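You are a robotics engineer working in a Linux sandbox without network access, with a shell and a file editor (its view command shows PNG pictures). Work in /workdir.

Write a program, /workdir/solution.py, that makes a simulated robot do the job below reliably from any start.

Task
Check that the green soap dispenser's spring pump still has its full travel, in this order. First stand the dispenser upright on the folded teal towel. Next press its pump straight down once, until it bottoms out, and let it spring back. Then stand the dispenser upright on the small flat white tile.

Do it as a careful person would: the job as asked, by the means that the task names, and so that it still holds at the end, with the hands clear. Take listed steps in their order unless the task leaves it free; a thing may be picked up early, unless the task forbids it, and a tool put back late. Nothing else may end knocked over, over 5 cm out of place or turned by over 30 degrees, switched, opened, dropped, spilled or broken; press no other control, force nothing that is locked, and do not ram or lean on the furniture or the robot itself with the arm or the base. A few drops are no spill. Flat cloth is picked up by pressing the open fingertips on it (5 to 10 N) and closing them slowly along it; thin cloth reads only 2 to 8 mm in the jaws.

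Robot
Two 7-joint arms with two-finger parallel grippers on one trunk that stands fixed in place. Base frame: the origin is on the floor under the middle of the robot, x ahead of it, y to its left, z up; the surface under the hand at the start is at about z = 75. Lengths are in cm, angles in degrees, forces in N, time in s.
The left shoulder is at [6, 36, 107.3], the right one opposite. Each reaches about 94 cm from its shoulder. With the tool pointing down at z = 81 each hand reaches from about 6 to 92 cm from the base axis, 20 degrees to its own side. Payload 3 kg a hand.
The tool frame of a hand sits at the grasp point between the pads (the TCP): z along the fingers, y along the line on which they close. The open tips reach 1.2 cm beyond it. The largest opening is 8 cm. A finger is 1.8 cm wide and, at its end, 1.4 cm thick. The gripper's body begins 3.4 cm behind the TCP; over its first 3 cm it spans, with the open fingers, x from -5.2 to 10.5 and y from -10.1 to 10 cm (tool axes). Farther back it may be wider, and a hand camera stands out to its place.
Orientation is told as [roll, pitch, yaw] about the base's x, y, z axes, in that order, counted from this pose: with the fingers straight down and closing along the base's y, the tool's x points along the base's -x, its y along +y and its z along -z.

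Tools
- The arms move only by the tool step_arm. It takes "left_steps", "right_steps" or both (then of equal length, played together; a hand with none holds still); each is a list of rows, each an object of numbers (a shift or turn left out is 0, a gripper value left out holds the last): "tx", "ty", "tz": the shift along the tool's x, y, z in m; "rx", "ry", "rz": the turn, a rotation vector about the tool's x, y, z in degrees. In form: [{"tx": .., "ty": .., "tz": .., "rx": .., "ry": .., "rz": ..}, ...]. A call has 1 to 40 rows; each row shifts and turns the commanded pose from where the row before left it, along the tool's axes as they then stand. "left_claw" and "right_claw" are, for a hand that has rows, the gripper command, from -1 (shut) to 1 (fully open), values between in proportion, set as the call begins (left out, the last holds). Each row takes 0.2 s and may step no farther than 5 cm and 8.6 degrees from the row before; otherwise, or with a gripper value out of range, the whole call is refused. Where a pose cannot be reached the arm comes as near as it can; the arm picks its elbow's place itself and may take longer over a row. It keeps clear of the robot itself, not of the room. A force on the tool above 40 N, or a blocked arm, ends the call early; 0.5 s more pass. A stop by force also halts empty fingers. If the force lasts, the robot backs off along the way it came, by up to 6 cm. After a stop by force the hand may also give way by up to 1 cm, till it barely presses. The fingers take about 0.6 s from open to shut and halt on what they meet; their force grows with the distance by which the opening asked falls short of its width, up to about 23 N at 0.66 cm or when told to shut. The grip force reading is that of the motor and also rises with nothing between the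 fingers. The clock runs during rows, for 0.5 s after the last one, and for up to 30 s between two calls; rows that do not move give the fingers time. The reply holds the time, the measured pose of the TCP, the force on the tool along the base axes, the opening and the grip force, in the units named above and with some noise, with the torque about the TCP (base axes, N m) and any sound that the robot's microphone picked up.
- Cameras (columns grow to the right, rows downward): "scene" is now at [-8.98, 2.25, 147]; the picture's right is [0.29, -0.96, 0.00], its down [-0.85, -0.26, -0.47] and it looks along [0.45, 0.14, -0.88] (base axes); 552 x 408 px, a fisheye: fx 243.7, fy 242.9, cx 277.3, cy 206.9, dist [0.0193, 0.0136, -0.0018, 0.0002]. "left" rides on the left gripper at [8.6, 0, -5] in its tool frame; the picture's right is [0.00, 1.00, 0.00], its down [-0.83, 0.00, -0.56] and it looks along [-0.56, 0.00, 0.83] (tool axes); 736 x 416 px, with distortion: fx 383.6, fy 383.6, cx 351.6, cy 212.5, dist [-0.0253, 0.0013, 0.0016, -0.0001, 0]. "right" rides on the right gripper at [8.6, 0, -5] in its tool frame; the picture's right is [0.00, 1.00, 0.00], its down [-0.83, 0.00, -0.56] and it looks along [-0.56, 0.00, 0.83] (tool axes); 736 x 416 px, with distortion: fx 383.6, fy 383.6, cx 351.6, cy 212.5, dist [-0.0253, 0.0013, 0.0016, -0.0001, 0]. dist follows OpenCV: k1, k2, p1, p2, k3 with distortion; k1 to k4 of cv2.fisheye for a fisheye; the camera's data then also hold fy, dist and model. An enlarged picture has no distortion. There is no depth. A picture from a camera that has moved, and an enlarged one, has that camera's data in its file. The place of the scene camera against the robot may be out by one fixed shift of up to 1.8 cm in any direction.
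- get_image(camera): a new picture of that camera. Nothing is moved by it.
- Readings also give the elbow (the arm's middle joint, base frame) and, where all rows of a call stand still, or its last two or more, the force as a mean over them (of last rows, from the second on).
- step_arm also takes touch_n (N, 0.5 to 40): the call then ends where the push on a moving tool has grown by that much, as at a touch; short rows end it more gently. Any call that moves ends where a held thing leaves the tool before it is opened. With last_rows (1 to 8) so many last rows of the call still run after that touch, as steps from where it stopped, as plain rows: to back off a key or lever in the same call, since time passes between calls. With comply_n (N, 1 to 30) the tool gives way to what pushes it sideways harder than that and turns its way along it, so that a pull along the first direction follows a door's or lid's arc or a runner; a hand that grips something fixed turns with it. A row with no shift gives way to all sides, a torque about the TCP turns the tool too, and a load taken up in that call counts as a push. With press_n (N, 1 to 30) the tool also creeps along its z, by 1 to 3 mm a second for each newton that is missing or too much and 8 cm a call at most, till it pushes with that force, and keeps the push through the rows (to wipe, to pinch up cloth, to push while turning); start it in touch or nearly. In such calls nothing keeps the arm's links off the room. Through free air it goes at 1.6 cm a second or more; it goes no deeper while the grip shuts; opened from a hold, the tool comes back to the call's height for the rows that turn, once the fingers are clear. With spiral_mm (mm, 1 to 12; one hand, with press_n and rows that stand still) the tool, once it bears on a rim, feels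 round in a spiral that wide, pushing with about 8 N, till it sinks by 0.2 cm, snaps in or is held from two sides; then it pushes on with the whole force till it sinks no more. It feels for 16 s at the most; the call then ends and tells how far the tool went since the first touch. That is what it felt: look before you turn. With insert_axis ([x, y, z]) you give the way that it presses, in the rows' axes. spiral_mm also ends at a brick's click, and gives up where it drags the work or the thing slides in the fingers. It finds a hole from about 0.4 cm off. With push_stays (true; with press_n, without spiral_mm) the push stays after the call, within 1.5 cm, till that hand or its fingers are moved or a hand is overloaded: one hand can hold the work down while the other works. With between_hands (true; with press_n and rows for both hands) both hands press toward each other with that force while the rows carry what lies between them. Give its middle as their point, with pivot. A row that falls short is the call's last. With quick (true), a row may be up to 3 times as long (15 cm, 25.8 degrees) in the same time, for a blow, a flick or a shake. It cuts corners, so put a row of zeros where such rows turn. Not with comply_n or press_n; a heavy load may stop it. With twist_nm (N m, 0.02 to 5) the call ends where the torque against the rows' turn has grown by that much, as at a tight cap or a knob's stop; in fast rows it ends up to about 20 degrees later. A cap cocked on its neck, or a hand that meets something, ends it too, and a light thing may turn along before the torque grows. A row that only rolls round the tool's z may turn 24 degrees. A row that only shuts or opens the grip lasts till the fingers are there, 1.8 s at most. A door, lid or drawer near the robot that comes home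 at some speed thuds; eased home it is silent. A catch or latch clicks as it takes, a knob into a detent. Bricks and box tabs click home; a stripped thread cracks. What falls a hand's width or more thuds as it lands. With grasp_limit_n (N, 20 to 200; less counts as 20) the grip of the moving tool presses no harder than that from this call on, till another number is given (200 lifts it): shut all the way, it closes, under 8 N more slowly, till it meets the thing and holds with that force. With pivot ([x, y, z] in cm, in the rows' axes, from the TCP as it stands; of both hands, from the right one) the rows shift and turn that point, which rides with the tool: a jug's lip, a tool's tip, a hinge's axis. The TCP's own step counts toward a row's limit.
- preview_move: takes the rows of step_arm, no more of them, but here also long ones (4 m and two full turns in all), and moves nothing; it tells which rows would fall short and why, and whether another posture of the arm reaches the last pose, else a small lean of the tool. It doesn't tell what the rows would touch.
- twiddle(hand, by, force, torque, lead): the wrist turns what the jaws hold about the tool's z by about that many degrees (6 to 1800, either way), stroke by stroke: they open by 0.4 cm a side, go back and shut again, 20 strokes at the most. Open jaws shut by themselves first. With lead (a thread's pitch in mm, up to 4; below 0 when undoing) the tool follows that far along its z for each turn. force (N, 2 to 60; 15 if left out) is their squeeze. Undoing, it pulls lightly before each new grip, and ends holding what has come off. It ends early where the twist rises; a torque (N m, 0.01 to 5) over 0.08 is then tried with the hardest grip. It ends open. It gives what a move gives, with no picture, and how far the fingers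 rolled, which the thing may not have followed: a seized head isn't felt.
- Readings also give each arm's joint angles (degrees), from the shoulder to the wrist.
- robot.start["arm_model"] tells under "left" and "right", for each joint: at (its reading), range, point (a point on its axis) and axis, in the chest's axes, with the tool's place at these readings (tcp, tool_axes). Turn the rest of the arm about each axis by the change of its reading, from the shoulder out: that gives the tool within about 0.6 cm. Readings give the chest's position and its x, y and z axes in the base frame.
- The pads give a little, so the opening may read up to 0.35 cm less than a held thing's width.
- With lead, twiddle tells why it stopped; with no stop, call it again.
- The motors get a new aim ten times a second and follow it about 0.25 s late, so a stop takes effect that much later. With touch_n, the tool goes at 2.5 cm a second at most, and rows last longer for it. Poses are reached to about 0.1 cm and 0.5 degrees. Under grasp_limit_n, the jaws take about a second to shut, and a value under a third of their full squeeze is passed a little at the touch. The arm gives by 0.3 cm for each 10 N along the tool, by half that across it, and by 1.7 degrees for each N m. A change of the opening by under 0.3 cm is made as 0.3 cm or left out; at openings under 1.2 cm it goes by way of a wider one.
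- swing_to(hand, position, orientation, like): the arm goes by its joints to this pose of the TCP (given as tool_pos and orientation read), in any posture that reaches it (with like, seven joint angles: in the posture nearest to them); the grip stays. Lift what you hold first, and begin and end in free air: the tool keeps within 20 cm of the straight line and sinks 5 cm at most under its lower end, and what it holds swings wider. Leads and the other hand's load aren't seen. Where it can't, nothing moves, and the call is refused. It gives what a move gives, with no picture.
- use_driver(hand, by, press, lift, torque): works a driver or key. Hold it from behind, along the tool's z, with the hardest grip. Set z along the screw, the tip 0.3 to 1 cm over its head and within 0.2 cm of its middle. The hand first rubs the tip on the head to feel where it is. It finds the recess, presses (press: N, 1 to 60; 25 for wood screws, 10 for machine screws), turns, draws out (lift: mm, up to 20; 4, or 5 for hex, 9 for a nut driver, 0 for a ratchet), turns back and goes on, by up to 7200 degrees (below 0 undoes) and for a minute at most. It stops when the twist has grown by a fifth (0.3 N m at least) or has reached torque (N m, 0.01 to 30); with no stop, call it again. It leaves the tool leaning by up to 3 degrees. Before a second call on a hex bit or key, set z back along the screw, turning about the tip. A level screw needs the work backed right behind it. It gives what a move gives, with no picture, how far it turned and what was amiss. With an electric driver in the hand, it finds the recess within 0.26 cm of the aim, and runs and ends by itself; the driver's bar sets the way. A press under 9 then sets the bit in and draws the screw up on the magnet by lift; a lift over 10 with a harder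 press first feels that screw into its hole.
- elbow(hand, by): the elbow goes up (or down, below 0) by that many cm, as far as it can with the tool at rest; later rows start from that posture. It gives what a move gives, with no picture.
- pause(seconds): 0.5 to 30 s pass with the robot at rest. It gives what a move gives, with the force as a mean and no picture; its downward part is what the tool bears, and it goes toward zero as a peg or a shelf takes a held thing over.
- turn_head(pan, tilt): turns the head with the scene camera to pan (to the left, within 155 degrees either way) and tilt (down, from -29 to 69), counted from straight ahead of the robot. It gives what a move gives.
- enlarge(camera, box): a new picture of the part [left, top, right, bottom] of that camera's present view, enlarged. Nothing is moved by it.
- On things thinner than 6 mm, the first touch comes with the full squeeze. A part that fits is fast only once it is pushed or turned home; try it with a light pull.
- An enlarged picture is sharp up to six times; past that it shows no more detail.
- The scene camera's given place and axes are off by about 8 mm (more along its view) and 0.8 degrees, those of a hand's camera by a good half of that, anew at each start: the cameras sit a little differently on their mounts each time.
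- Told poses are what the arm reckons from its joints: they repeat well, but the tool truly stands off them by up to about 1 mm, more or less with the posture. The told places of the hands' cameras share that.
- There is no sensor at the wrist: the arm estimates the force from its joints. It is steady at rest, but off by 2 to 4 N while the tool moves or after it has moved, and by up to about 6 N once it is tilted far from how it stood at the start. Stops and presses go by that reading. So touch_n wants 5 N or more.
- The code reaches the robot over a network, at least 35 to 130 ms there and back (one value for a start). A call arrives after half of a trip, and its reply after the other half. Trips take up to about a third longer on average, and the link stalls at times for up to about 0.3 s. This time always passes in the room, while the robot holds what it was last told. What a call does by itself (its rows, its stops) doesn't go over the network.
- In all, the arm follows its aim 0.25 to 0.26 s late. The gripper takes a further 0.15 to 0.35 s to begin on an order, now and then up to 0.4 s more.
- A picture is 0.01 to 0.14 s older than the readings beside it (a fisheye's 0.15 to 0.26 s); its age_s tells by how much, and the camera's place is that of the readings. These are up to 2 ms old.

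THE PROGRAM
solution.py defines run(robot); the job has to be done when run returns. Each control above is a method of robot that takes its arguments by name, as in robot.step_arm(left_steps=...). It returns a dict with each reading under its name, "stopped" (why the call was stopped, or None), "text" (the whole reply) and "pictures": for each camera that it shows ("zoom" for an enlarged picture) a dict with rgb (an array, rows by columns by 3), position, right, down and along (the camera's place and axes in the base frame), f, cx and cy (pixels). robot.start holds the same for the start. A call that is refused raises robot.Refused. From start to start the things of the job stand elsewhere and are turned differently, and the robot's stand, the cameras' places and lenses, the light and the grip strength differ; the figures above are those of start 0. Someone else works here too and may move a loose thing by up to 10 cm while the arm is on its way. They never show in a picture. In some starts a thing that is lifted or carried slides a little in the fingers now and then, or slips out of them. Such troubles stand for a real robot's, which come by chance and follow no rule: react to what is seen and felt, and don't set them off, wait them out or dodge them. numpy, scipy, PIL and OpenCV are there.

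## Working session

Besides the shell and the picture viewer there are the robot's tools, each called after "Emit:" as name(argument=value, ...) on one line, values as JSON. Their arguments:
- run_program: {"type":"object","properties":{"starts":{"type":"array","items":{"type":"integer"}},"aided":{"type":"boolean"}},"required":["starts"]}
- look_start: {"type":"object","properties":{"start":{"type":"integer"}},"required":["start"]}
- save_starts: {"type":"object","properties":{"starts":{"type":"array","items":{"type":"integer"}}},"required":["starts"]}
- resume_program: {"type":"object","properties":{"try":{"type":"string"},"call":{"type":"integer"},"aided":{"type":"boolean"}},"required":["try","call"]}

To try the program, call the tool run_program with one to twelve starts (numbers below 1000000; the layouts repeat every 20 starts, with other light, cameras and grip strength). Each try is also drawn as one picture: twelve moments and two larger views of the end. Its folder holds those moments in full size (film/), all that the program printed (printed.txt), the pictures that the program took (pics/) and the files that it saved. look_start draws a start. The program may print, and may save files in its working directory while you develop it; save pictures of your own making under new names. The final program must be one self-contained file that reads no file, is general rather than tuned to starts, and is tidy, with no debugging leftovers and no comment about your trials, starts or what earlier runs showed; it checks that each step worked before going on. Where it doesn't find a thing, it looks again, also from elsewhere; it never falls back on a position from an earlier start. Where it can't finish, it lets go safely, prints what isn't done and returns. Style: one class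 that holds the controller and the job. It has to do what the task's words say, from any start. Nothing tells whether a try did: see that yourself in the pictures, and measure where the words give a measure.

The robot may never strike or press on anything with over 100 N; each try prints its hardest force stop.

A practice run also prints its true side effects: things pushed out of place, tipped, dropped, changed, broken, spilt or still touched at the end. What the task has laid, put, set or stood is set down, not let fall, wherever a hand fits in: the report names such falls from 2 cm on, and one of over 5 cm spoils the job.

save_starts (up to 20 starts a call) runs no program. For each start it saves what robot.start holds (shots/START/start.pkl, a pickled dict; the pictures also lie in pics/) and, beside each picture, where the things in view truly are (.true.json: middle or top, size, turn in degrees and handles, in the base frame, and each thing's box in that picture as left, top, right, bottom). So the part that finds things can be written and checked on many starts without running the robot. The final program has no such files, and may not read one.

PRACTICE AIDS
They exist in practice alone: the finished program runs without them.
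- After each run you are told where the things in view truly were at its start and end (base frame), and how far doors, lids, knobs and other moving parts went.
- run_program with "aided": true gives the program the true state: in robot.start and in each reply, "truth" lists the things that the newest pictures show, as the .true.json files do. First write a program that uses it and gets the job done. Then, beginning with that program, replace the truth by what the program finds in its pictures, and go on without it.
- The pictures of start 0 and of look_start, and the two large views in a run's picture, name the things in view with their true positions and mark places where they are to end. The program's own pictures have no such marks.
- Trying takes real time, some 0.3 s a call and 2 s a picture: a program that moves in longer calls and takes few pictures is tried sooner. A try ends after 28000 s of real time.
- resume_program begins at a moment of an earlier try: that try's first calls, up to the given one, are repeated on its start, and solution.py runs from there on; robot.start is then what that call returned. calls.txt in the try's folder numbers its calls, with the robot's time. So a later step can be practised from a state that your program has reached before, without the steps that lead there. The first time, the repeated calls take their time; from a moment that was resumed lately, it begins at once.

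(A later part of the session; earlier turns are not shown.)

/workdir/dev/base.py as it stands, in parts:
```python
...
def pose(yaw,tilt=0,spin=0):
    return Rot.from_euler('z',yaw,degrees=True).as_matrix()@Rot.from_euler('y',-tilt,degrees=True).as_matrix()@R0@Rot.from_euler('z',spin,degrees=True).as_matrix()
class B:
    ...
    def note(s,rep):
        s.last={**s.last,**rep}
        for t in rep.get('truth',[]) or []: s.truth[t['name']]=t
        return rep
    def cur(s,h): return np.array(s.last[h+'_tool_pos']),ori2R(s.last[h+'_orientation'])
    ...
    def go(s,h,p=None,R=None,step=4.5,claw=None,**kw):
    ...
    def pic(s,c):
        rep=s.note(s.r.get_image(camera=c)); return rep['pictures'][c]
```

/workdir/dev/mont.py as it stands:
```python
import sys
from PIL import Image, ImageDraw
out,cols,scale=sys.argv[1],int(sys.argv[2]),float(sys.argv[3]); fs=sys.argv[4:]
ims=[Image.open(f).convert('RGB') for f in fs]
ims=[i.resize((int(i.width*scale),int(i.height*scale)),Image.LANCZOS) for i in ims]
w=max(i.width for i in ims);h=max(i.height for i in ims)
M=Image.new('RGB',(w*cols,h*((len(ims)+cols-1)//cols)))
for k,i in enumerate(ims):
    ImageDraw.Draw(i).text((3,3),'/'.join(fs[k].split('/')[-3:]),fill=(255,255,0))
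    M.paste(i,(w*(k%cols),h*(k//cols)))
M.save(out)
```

View /tmp/a.png

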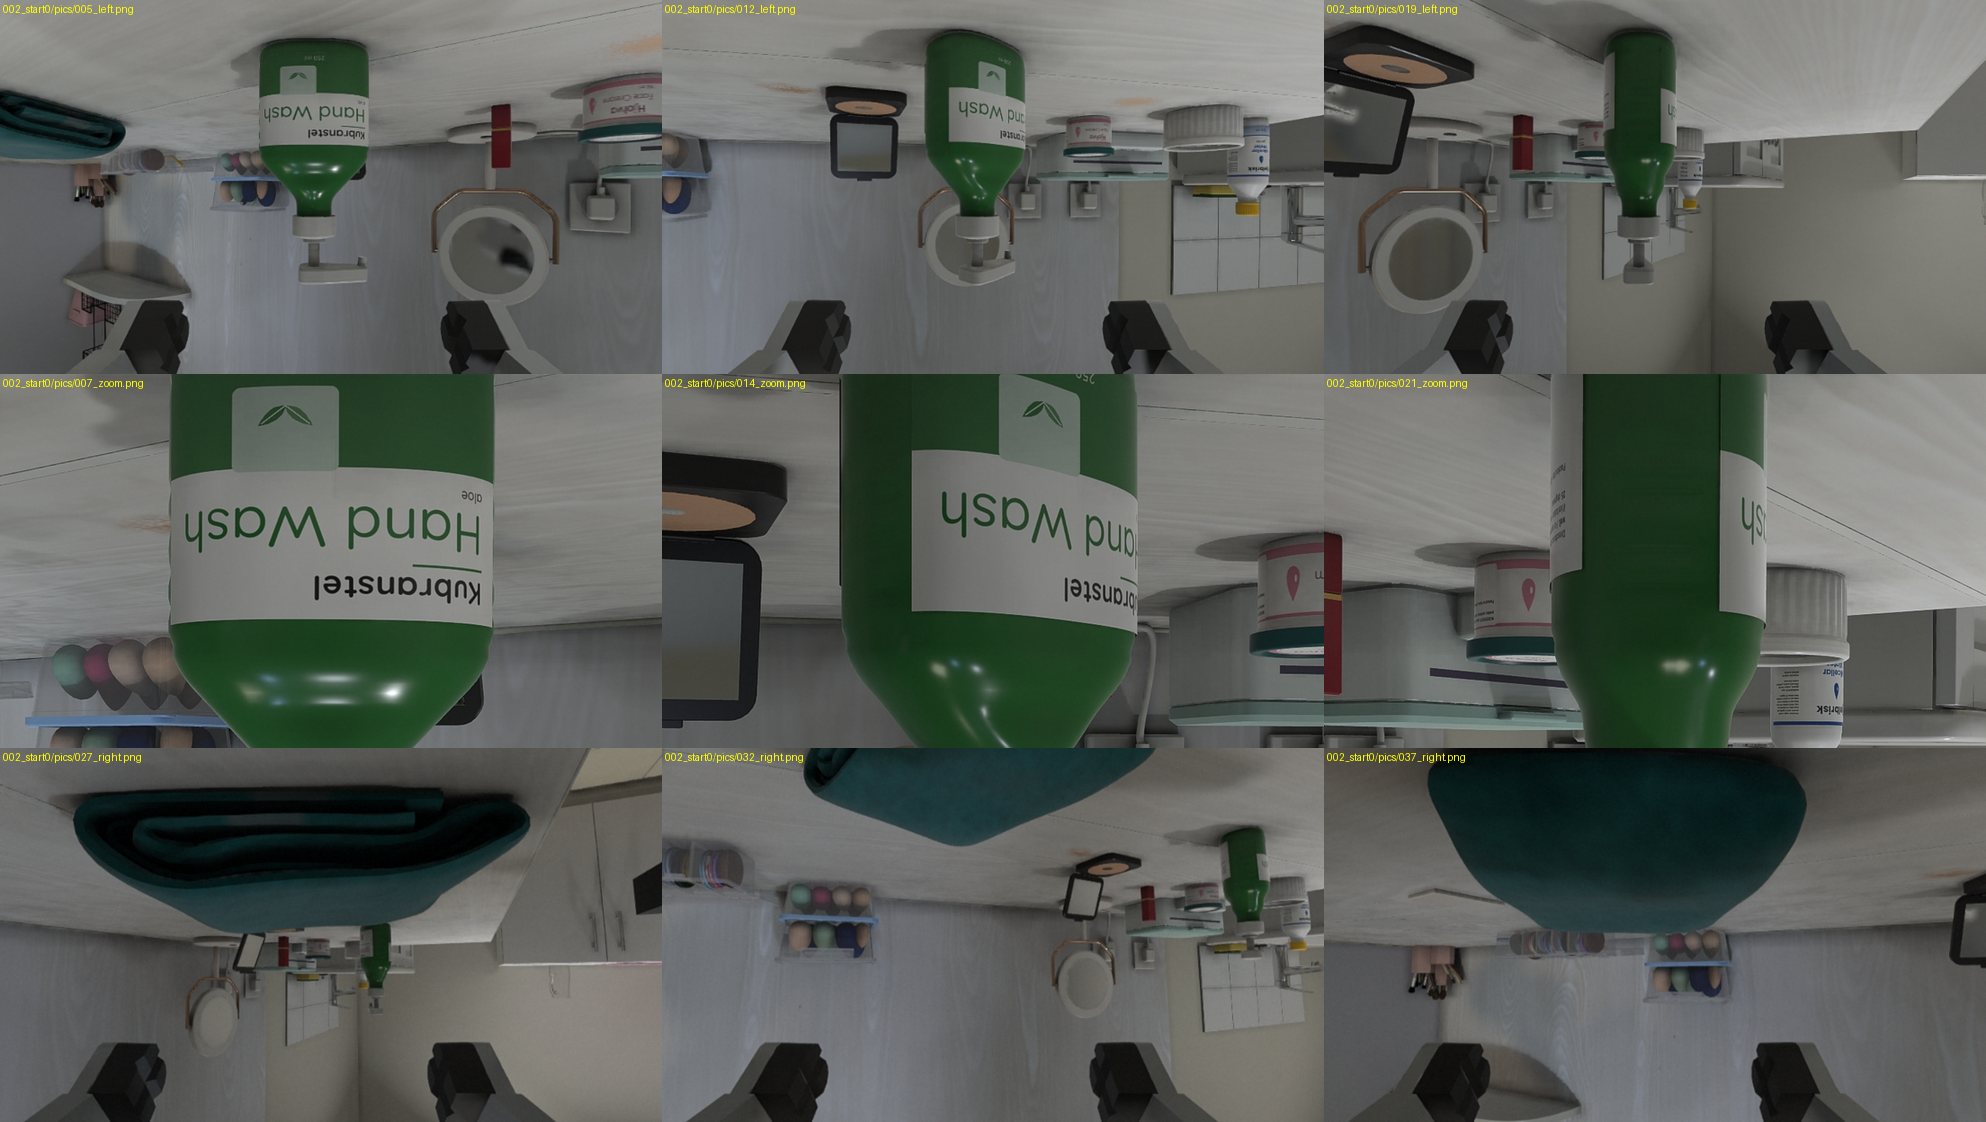

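```bash
cd /workdir; cat > dev/cam.py <<'E'
import numpy as np, json, cv2
from PIL import Image
def load(p):
    d=json.load(open(p[:-4]+'.json')); d={k:(np.array(v) if isinstance(v,list) else v) for k,v in d.items()}
    d['rgb']=np.array(Image.open(p).convert('RGB')); return d
def project(c,P):
    q=(np.asarray(P,float)-c['position'])@np.array([c['right'],c['down'],c['along']]).T
    x,y=q[...,0]/q[...,2],q[...,1]/q[...,2]; r2=x*x+y*y
    if c.get('model')=='fisheye':
        k=c['dist']; r=np.sqrt(r2)+1e-12; th=np.arctan(r); s=th*(1+k[0]*th**2+k[1]*th**4+k[2]*th**6+k[3]*th**8)/r; x,y=x*s,y*s
    elif c.get('model')=='radial':
        k=c['dist']; s=1+k[0]*r2+k[1]*r2**2+k[4]*r2**3
        x,y=x*s+2*k[2]*x*y+k[3]*(r2+2*x*x),y*s+k[2]*(r2+2*y*y)+2*k[3]*x*y
    return np.stack([c['f']*x+c['cx'],c.get('fy',c['f'])*y+c['cy']],-1)
E
cat > /tmp/t.py <<'E'
import sys; sys.path.insert(0,'dev')
from cam import *
P='runs/002_start0/pics/'
out=[]
for f,yaw in (('006_zoom',-33),('020_zoom',57)):
    c=load(P+f+'.png'); u=np.array([-np.sin(np.radians(yaw)),np.cos(np.radians(yaw)),0])
    S=50
    a,z=np.meshgrid(np.arange(-6,6,1/S),np.arange(94,73,-1/S))
    W=np.array([59.6,35.9,0])+a[...,None]*u+z[...,None]*np.array([0,0,1])
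    uv=project(c,W).astype(np.float32)
    im=cv2.remap(c['rgb'],uv[...,0],uv[...,1],cv2.INTER_CUBIC)
    im=np.clip(im*1.5,0,255).astype(np.uint8)
    for zz in range(74,94):
        y=int((94-zz)*S); cv2.line(im,(0,y),(600,y),(255,255,0),1); cv2.putText(im,str(zz),(2,y-2),0,.5,(255,0,0))
    for k in range(-5,6): cv2.line(im,((k+6)*S,0),((k+6)*S,1050),(255,255,0) if k else (255,0,0),1)
    out.append(im)
Image.fromarray(np.hstack(out)).save('/tmp/a.png')
E
python3 /tmp/t.py
```

```text
(no output)
```

View /tmp/a.png

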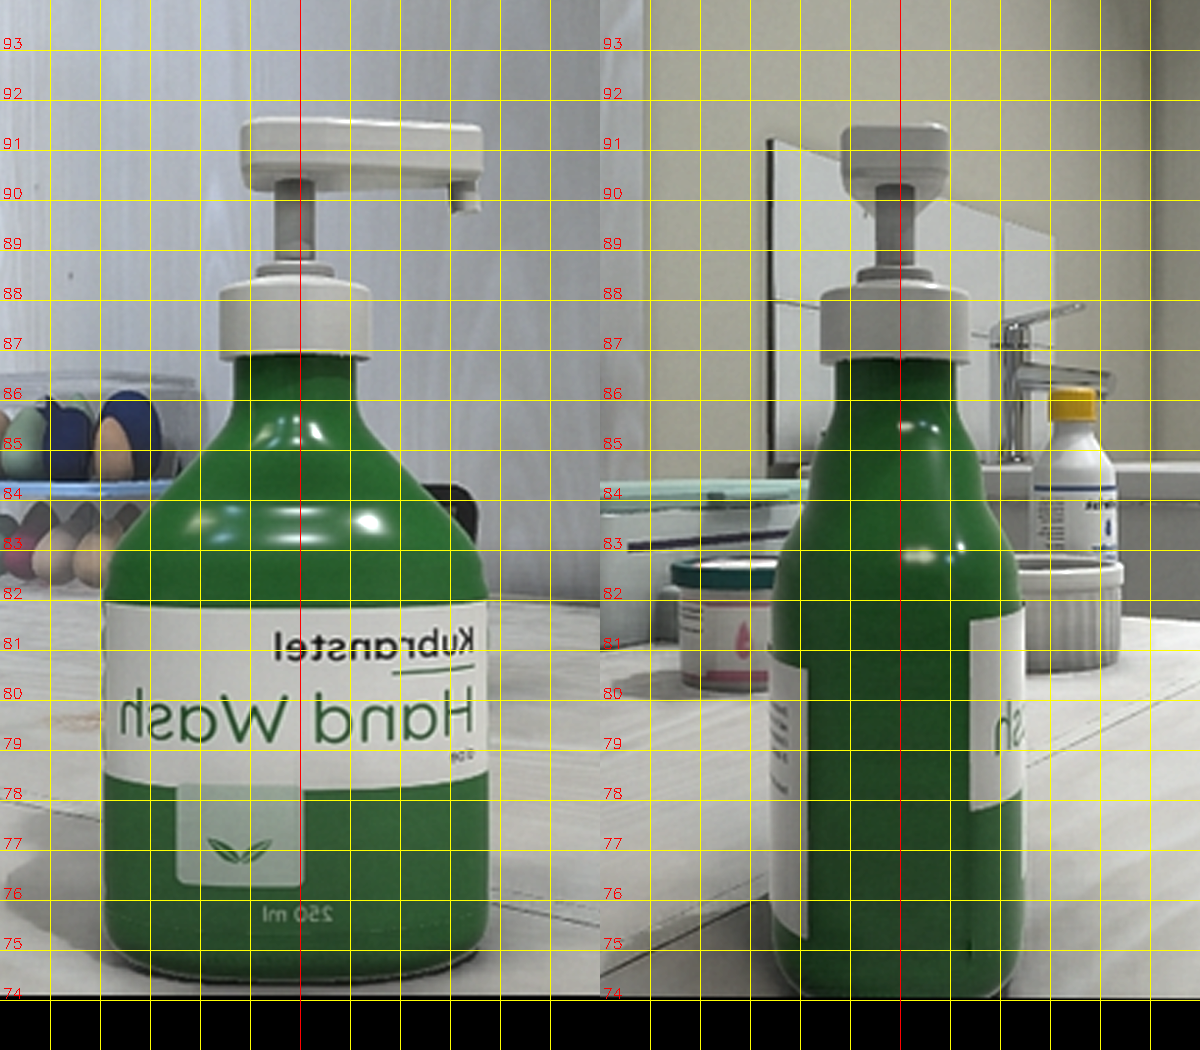

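```bash
cd /workdir; cat dev/base.py > solution.py; cat >> solution.py <<'E'
def run(robot):
    b=B(robot)
    T=b.truth
    d=np.array(T['soap dispenser']['centre']); tw=np.array(T['folded hand towel']['centre'])
    ny=T['soap dispenser']['yaw']+180
    def st(tag,h='left'):
        r=b.last
        print(tag,r[h+'_tool_pos'],r[h+'_contact_force'],'w',r[h+'_width'],r[h+'_grip_force'],'pump',T['soap dispenser pump']['now'],T['soap dispenser']['centre'],T['soap dispenser']['tilt'])
    R=pose(ny)
    b.go('left',[d[0],d[1],100],R); b.pic('left')
    b.go('left',[d[0],d[1],89],R); b.pic('left')
    for z in np.arange(88.6,87.2,-0.2):
        b.go('left',[d[0],d[1],z],R); st('palm')
    b.pic('left')
    b.go('left',[d[0],d[1],96],R)
    b.go('left',[d[0],d[1],93.2],R,claw=-1)
    b.pic('left')
    b.note(robot.pause(seconds=0.6)); st('zero')
    for k in range(16):
        rep=b.note(robot.step_arm(left_steps=[dict(tz=0.002),dict(),dict(),dict()])); st('press')
        if rep['left_contact_force'][2]>33 or rep['stopped']: print(rep['text']); break
    b.go('left',[d[0],d[1],100],R); st('back')
    print(robot.preview_move(left_steps=[dict(tx=-0.1),dict(tx=-0.3),dict(rz=100)]))
    print(robot.preview_move(left_steps=[dict(tx=-0.1)])['text'])
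    b.go('left',[45,45,115],pose(0))
    a=np.radians(T['folded hand towel']['yaw']); u=np.array([np.cos(a),np.sin(a),0]); v=np.array([-u[1],u[0],0])
    R=pose(-24)
    b.go('right',tw+[0,0,10],R,claw=-1)
    for i in (-8,-4,0,4,8):
        for j in (-6,-3,0,3,6):
            p=tw+i*u+j*v; p[2]=83
            b.go('right',p,R); p[2]=78
            rep=b.go('right',p,R,step=0.3,touch_n=5)
            print('PROBE',i,j,rep['right_tool_pos'],rep['right_contact_force'],T['folded hand towel'])
            p[2]=83; b.go('right',p,R)
    print(rep['text'])
    p=np.array([60,-45,85.]); b.go('right',p,R); p[2]=77.5; b.go('right',p,R); p[2]=74;rep=b.go('right',p,R,step=0.3,touch_n=5); print('TABLE',rep['text'])
    p[2]=100; b.go('right',p,R)
E
```

```text
(no output)
```

Emit:
run_program(starts=[0], aided=true)

```text
start 0: the program ran to its end; ended at 144 s after 116 calls; force stops 0; side effects: none; picture: runs/003_start0/film.png
truly, at the start (base frame, cm): soap dispenser middle [59.6, 35.9, 81.8], turned -123.0 degrees; folded hand towel middle [53.6, -5.0, 77.7], turned 156.0 degrees; soap dispenser pump middle [60.2, 36.7, 90.8], slid to -0.0 (shut 0.0, open 1.3); swatch tile middle [60.5, -31.8, 75.3], turned 8.0 degrees
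truly, at the end (base frame, cm): soap dispenser middle [59.6, 35.9, 81.9], turned -123.0 degrees; folded hand towel middle [53.7, -5.0, 77.7], turned 156.0 degrees; soap dispenser pump middle [60.2, 36.7, 90.8], slid to -0.0 (shut 0.0, open 1.3); swatch tile middle [60.5, -31.8, 75.3], turned 8.0 degrees; powder puff middle [90.1, -44.3, 77.7]; powder puff middle [89.4, -38.4, 77.7]; powder puff middle [90.1, -45.1, 77.6]; powder puff middle [90.0, -40.7, 77.7]; powder puff middle [90.4, -43.3, 77.8]; powder puff middle [90.1, -42.3, 77.5]; powder puff middle [89.1, -36.3, 77.7]; stained powder puff middle [90.6, -46.5, 77.7]; powder puff middle [88.7, -33.8, 77.7]; powder puff middle [89.5, -35.4, 78.0]; powder puff middle [90.7, -39.8, 77.9]; powder puff middle [90.1, -37.5, 77.8]
truly, parts that move: soap dispenser pump slides from 0 (shut) to 13 (open) mm: -0 at the start, -0 to 13 on the way, -0 at the end; powder compact lid turns from 0 (shut) to 125 (open) degrees: 110 at the start, 110 to 110 on the way, 110 at the end; mirror head turns from 0 (shut) to 50 (open) degrees: 0 at the start, 0 to 0 on the way, 0 at the end; top left desk drawer slides from 0 (shut) to 380 (open) mm: 0 at the start, 0 to 0 on the way, 0 at the end; mirror light button slides from 0 (shut) to 2 (open) mm: -0 at the start, -0 to -0 on the way, -0 at the end; sanitiser start button slides from 0 (shut) to 2 (open) mm: -0 at the start, -0 to -0 on the way, -0 at the end; locking flap turns from 0 (shut) to 100 (open) degrees: -0 at the start, -0 to -0 on the way, -0 at the end
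pos: [45.0, 44.92, 114.94]
left_orientation: [-0.1, -0.3, 0.2]
left_contact_force: [-0.4, -0.3, -1.0]
left_wrist_torque: [0.14, 0.0, 0.05]
left_width: 0.0
left_grip_force: 17.5
left_joint angles: [-5.9, -29.0, -6.0, 135.9, -2.9, 72.8, -10.1]
left_elbow: [-2.21, 36.0, 138.9]
right_tool_pos: [43.81, -7.28, 81.74]
right_orientation: [-0.2, -0.1, -24.2]
right_contact_force: [0.1, 0.0, 1.2]
right_wrist_torque: [-0.07, 0.14, 0.08]
right_width: 0.0
right_grip_force: 16.6
right_joint angles: [31.4, 16.8, 5.2, 141.8, -4.6, 21.6, 64.9]
right_elbow: [20.09, -26.49, 135.21]
right joints allow a turn about the tool's z of: [100.0, -310.0]
chest position: [-0.01, 0.01, 107.29]
chest axes: [[1.0, 0.0, 0.0], [0.0, 1.0, 0.0], [0.0, 0.0, 1.0]]
head pan, tilt: [16.9, 62.1]
stopped in row 7 (right hand): the force on the tool changed by as much as was asked; the commanded pose now lies on the row's line, as far along as the tool got
go right [ 60. -45.  85.] -> [60.27, -44.98, 85.09] [0.0, 0.0, -23.8] F [-0.7, -0.1, 1.2] w 0.0 stop None t 139.2
go right [ 60.  -45.   77.5] -> [59.93, -44.94, 77.49] [-0.1, -0.1, -23.8] F [-0.9, 0.6, -1.7] w 0.0 stop None t 140.3
go right [ 60. -45.  74.] -> [59.96, -44.95, 76.23] [-0.1, -0.1, -23.8] F [0.6, 0.4, -0.5] w 0.0 stop stopped in row 7 (right hand): the force on the tool changed by as much as was asked; the commanded pose now lies on the row's line, as far along as the tool got t 142.2
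TABLE t: 142.2
left_tool_pos: [45.0, 44.93, 114.94]
left_orientation: [-0.1, -0.3, 0.2]
left_contact_force: [-1.2, 0.2, -0.8]
left_wrist_torque: [0.02, -0.05, 0.04]
left_width: 0.0
left_grip_force: 17.6
left_joint angles: [-5.9, -29.0, -6.0, 135.9, -2.9, 72.8, -10.1]
left_elbow: [-2.21, 36.0, 138.9]
right_tool_pos: [59.96, -44.95, 76.23]
right_orientation: [-0.1, -0.1, -23.8]
right_contact_force: [0.6, 0.4, -0.5]
right_wrist_torque: [-0.17, 0.21, 0.11]
right_width: 0.0
right_grip_force: 16.0
right_joint angles: [-4.9, 32.6, -3.9, 125.6, 5.4, 21.9, 10.7]
right_elbow: [29.8, -38.61, 129.49]
right joints allow a turn about the tool's z of: [140.0, -260.0]
chest position: [-0.01, 0.01, 107.29]
chest axes: [[1.0, 0.0, 0.0], [0.0, 1.0, 0.0], [0.0, 0.0, 1.0]]
head pan, tilt: [16.9, 62.1]
stopped in row 7 (right hand): the force on the tool changed by as much as was asked; the commanded pose now lies on the row's line, as far along as the tool got
go right [ 60. -45. 100.] -> [60.03, -45.1, 100.02] [0.3, -0.1, -24.4] F [-0.9, 0.4, 0.3] w 0.0 stop None t 144.0
```

```bash
cd /workdir/runs/003_start0; grep -E '^(palm|zero|press|back)' printed.txt; grep -A6 -E "^back" printed.txt | cut -c1-1200 | tail -n +2; grep PROBE printed.txt | cut -c1-70; ls pics; cd /workdir; python3 dev/mont.py /tmp/a.png 2 0.9 $(ls runs/003_start0/pics/*left.png | tail -4)
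```

```text
palm [59.64, 35.87, 88.66] [-0.5, 0.6, -0.5] w 7.99 0.0 pump -0.0 [59.6, 35.9, 81.8] 0
palm [59.61, 35.98, 88.37] [-0.7, 0.2, 0.9] w 7.99 0.1 pump -0.0 [59.6, 35.9, 81.8] 0
palm [59.53, 35.9, 88.24] [0.0, 0.1, -0.3] w 7.99 0.1 pump -0.0 [59.6, 35.9, 81.8] 0
palm [59.67, 35.86, 88.02] [-0.4, -0.4, 2.0] w 7.99 0.1 pump 0.09 [59.6, 35.9, 81.9] 0
palm [59.66, 35.9, 87.87] [0.6, 0.6, 3.5] w 7.99 0.1 pump 0.25 [59.6, 35.9, 81.9] 0
palm [59.61, 35.94, 87.76] [0.0, -0.7, 5.1] w 7.99 0.0 pump 0.38 [59.6, 35.9, 81.9] 0
palm [59.65, 35.89, 87.48] [0.5, -0.4, 8.3] w 7.99 0.0 pump 0.63 [59.6, 35.9, 81.9] 0
zero [59.54, 35.84, 93.15] [-0.1, 0.0, 0.0] w 0.0 16.5 pump -0.0 [59.6, 35.9, 81.9] 0
press [59.6, 35.83, 93.02] [0.3, 0.2, 0.2] w 0.0 16.9 pump -0.0 [59.6, 35.9, 81.9] 0
press [59.61, 35.83, 92.81] [0.3, 0.2, 0.5] w 0.0 17.4 pump -0.0 [59.6, 35.9, 81.9] 0
press [59.61, 35.84, 92.63] [-0.4, 0.5, 2.7] w 0.0 17.4 pump 0.11 [59.6, 35.9, 81.9] 0
press [59.59, 35.85, 92.51] [-1.1, 1.4, 5.0] w 0.0 17.0 pump 0.24 [59.6, 35.9, 81.9] 0
press [59.6, 35.84, 92.39] [-1.0, 0.9, 6.0] w 0.0 17.3 pump 0.36 [59.6, 35.9, 81.9] 0
press [59.62, 35.85, 92.23] [-1.4, 0.6, 7.2] w 0.0 17.4 pump 0.5 [59.6, 35.9, 81.9] 0
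press [59.63, 35.83, 92.13] [-1.7, 0.6, 8.5] w 0.0 17.9 pump 0.59 [59.6, 35.9, 81.9] 0
press [59.65, 35.8, 92.02] [-1.9, 1.1, 9.9] w 0.0 16.9 pump 0.71 [59.6, 35.9, 81.9] 0
press [59.68, 35.81, 91.88] [-1.8, 1.1, 11.0] w 0.0 17.1 pump 0.87 [59.7, 35.9, 81.9] 0
press [59.7, 35.8, 91.75] [-1.7, 0.7, 12.2] w 0.0 17.4 pump 0.98 [59.7, 35.9, 81.9] 0
press [59.62, 35.84, 91.63] [-2.1, 0.8, 12.9] w 0.0 17.2 pump 1.09 [59.6, 35.9, 81.9] 0
press [59.68, 35.81, 91.48] [-3.3, 0.7, 15.0] w 0.0 17.1 pump 1.25 [59.7, 35.9, 81.9] 0
press [59.69, 35.82, 91.43] [-3.7, 0.5, 17.5] w 0.0 16.9 pump 1.3 [59.7, 35.9, 81.9] 0
press [59.7, 35.81, 91.43] [-4.1, 0.3, 20.5] w 0.0 16.6 pump 1.3 [59.7, 35.9, 81.9] 0
press [59.76, 35.8, 91.43] [-4.5, 0.3, 24.6] w 0.0 16.4 pump 1.3 [59.7, 35.9, 81.9] 1
press [59.81, 35.76, 91.45] [-5.2, 0.0, 28.4] w 0.0 16.9 pump 1.3 [59.7, 35.9, 81.9] 1
back [59.42, 35.98, 98.56] [0.4, 0.0, -1.2] w 0.0 16.7 pump -0.0 [59.6, 35.9, 81.9] 0
{'stopped': None, 'text': 'left hand would fall short: row 2, 3 (row 2: the arm is stretched; short by 3.2 cm and 0.0 degrees; no clear posture reaches the last pose from here; it does with the tool turned by [22.0, -21.0, 0.0] degrees about the base axes)', 'left hand would fall short': 'row 2, 3 (row 2: the arm is stretched; short by 3.2 cm and 0.0 degrees; no clear posture reaches the last pose from here; it does with the tool turned by [22.0, -21.0, 0.0] degrees about the base axes)', 'truth': [{'name': 'soap dispenser', 'centre': [59.6, 35.9, 81.9], 'size': [7.8, 5.0, 13.7], 'yaw': -123.0, 'tilt': 0, 'foot_top_z': [75.0, 88.7]}, {'name': 'folded hand towel', 'centre': [53.6, -5.0, 77.7], 'size': [23.8, 17.6, 5.5], 'yaw': 156.0, 'tilt': 0, 'foot_top_z': [74.0, 81.3]}, {'name': 'soap dispenser pump', 'centre': [60.2, 36.7, 90.8], 'handles':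 [[59.6, 35.9, 91.5]], 'moves': 'slides', 'axis': [0.0, 0.0, -1.0], 'now': -0.0, 'shut_open': [0.0, 1.3]}, {'name': 'swatch tile', 'centre': [60.5, -31.8, 75.3], 'size': [9.0, 6.0, 0.6], 'yaw': 8.0, 'tilt': 0, 'foot_top_z': [75.0, 75.6]}, {'name': 'powder compact', 'centre': [75.0, 26.7, 75.6], 'size': [8.0, 8.0, 1.2], 'yaw': -98.0, 'tilt': 0,
every row is in reach
go left [ 45.  45. 115.] -> [45.03, 44.99, 114.97] [-0.1, -0.3, 0.2] F [-0.5, 0.5, -1.1] w 0.0 stop None t 39.8
go right [53.6 -5.  87.7] -> [53.53, -4.94, 87.65] [-0.1, -0.1, -23.8] F [-0.9, -0.2, 0.1] w 0.0 stop None t 42.1
go right [63.35 -2.77 83.  ] -> [63.46, -2.83, 83.06] [0.0, 0.1, -24.3] F [0.2, 0.2, 1.8] w 0.0 stop None t 43.3
go right [63.35 -2.77 78.  ] -> [63.37, -2.79, 81.75] [0.1, 0.0, -24.3] F [-0.4, -1.3, 1.1] w 0.0 stop stopped in row 6 (right hand): the force on the tool changed by as much as was asked; the commanded pose now lies on the row's line, as far along as the tool got t 45.1
PROBE -8 -6 [63.37, -2.79, 81.75] [-0.4, -1.3, 1.1] {'name': 'folded h
PROBE -8 -3 [62.17, -5.51, 81.73] [-1.1, -1.6, 0.5] {'name': 'folded h
PROBE -8 0 [60.85, -8.23, 81.75] [1.2, -0.3, 1.4] {'name': 'folded han
PROBE -8 3 [59.72, -11.05, 81.73] [-0.1, -0.2, 1.3] {'name': 'folded h
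PROBE -8 6 [58.53, -13.7, 81.74] [-1.8, 1.4, 0.9] {'name': 'folded han
PROBE -4 -6 [59.72, -1.18, 81.73] [-1.4, 0.7, 0.2] {'name': 'folded ha
PROBE -4 -3 [58.42, -3.88, 81.74] [0.3, -1.4, -0.7] {'name': 'folded h
PROBE -4 0 [57.25, -6.52, 81.73] [-0.4, 0.5, 0.3] {'name': 'folded han
PROBE -4 3 [56.1, -9.35, 81.75] [-1.8, -0.4, 0.7] {'name': 'folded han
PROBE -4 6 [54.87, -12.09, 81.74] [0.5, 0.2, -0.5] {'name': 'folded ha
PROBE 0 -6 [56.09, 0.36, 81.74] [0.4, -0.2, -0.6] {'name': 'folded han
PROBE 0 -3 [54.86, -2.22, 81.73] [-1.2, 0.4, 0.3] {'name': 'folded han
PROBE 0 0 [53.68, -5.01, 81.76] [0.3, -1.8, 0.4] {'name': 'folded hand
PROBE 0 3 [52.38, -7.77, 81.74] [-0.7, 1.7, 0.6] {'name': 'folded hand
PROBE 0 6 [51.21, -10.51, 81.73] [-1.7, -0.8, -0.2] {'name': 'folded h
PROBE 4 -6 [52.39, 2.12, 81.74] [-0.2, 0.3, 0.2] {'name': 'folded hand
PROBE 4 -3 [51.22, -0.62, 81.76] [-1.7, -0.1, 1.0] {'name': 'folded ha
PROBE 4 0 [49.89, -3.31, 81.75] [0.2, 0.8, 1.5] {'name': 'folded hand 
PROBE 4 3 [48.69, -6.11, 81.75] [-1.0, -0.2, 0.0] {'name': 'folded han
PROBE 4 6 [47.49, -8.77, 81.76] [-0.5, -0.3, 1.7] {'name': 'folded han
PROBE 8 -6 [48.69, 3.8, 81.73] [-0.2, 1.8, -0.5] {'name': 'folded hand
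PROBE 8 -3 [47.52, 1.05, 81.77] [-0.4, -0.5, -0.7] {'name': 'folded ha
PROBE 8 0 [46.25, -1.72, 81.74] [-0.5, -0.8, 1.3] {'name': 'folded han
PROBE 8 3 [45.11, -4.49, 81.75] [0.2, -0.7, 0.4] {'name': 'folded hand
PROBE 8 6 [43.81, -7.28, 81.74] [0.1, 0.0, 1.2] {'name': 'folded hand 
000_left.json
000_left.png
000_right.json
000_right.png
000_scene.json
000_scene.png
002_left.json
002_left.png
004_left.json
004_left.png
013_left.json
013_left.png
017_left.json
017_left.png
```

View /tmp/a.png

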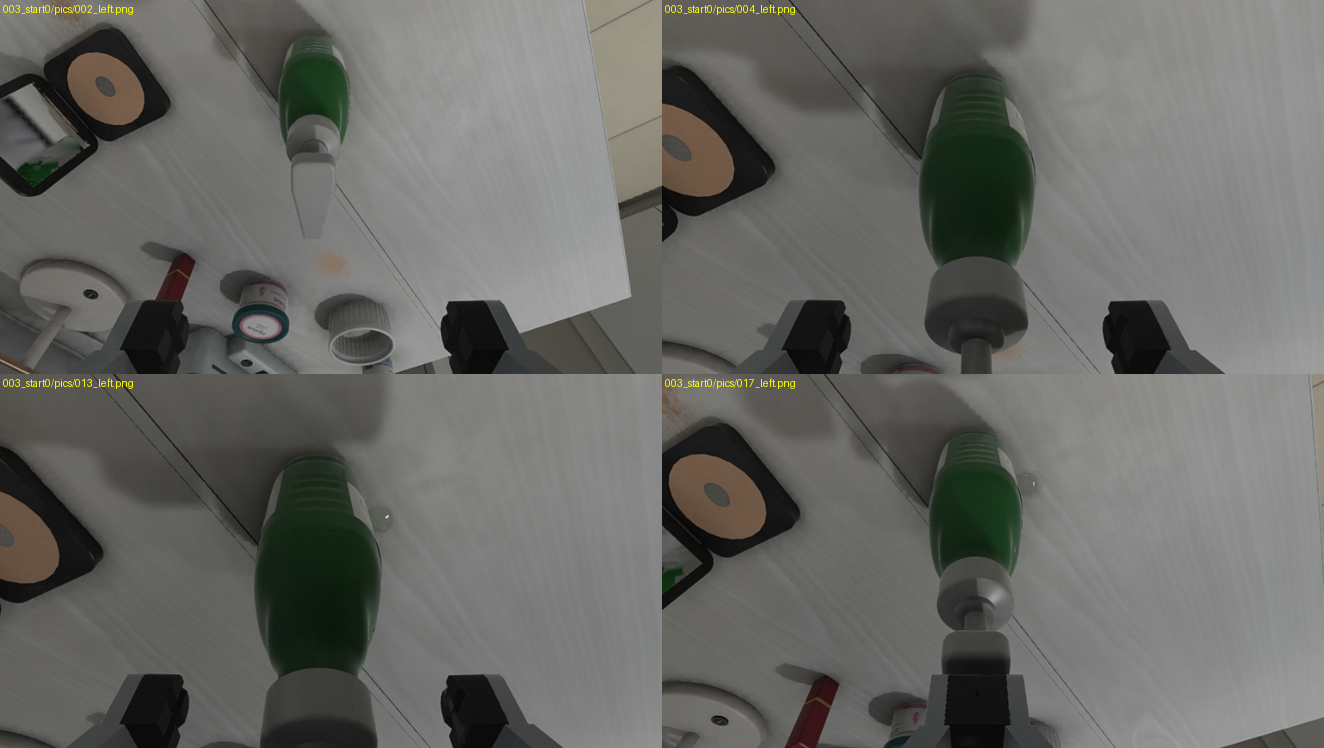

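```bash
cd /workdir; cat dev/base.py > solution.py; cat >> solution.py <<'E'
def run(robot):
    b=B(robot)
    T=b.truth
    b.note(robot.turn_head(pan=0,tilt=45)); b.pic('scene')
    SH={'left':np.array([6,36.]),'right':np.array([6,-36.])}
    def C(n): return np.array(T[n]['centre'])
    D,TW,TI='soap dispenser','folded hand towel','swatch tile'
    def st(tag,h):
        r=b.last
        print('ST',tag,r['t'],'rel',np.round(C(D)-r[h+'_tool_pos'],1),'tilt',T[D]['tilt'],'yaw',T[D]['yaw'],'F',r[h+'_contact_force'],'w',r[h+'_width'],r[h+'_grip_force'],'pump',T['soap dispenser pump']['now'],C(D),C(TW),C(TI),r['stopped'], [l for l in r['text'].split('\n') if 'sound' in l or 'heard' in l])
    def rad(h,p): return np.linalg.norm(p[:2]-SH[h])
    def carry(tgt,ztop):
        h=min(SH,key=lambda h:max(rad(h,C(D))+(20 if rad(h,C(D))>77 else 0),rad(h,C(tgt))))
        o='left' if h=='right' else 'right'
        b.go(o,[40,55 if o=='left' else -55,118],pose(0))
        for k in range(3):
            d=C(D); az=np.degrees(np.arctan2(*(d[:2]-SH[h])[::-1]))
            y=(T[D]['yaw']-az+90)%180-90+az
            R=pose(y)
            b.go(h,[d[0],d[1],105],R,claw=1); st('above',h)
            b.go(h,[d[0],d[1],d[2]+12],R); st('above2',h)
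            if np.linalg.norm(C(D)-d)<0.5: break
        b.go(h,[d[0],d[1],d[2]+6.65],R); st('at',h)
        b.go(h,claw=-1); b.note(robot.pause(seconds=0.8)); st('grip',h)
        z0=d[2]+6.65-(d[2]-6.85)
        zc=81.5+z0+2
        for z in np.linspace(d[2]+6.65,zc,4)[1:]:
            b.go(h,[d[0],d[1],z],R); st('lift',h)
        for k in range(2):
            g=C(tgt); g[2]=zc
            if rad(h,g)>77: g[:2]=SH[h]+(g[:2]-SH[h])*77/rad(h,g)
            p=b.cur(h)[0]; n=int(np.linalg.norm(g-p)/8)+1
            for a in np.linspace(0,1,n+1)[1:]:
                b.go(h,p+a*(g-p),R,step=2.5); st('carry',h)
        b.pic(h)
        g[2]=ztop+z0+1.5; b.go(h,g,R); st('low',h)
        g[2]=ztop+z0-0.5; b.go(h,g,R,step=0.3,touch_n=6); st('down',h)
        b.go(h,claw=1); b.note(robot.pause(seconds=0.8)); st('open',h)
        g[2]=108; b.go(h,g,R); st('up',h)
    carry(TW,80.5)
    carry(TI,75.6)
E
```

```text
(no output)
```

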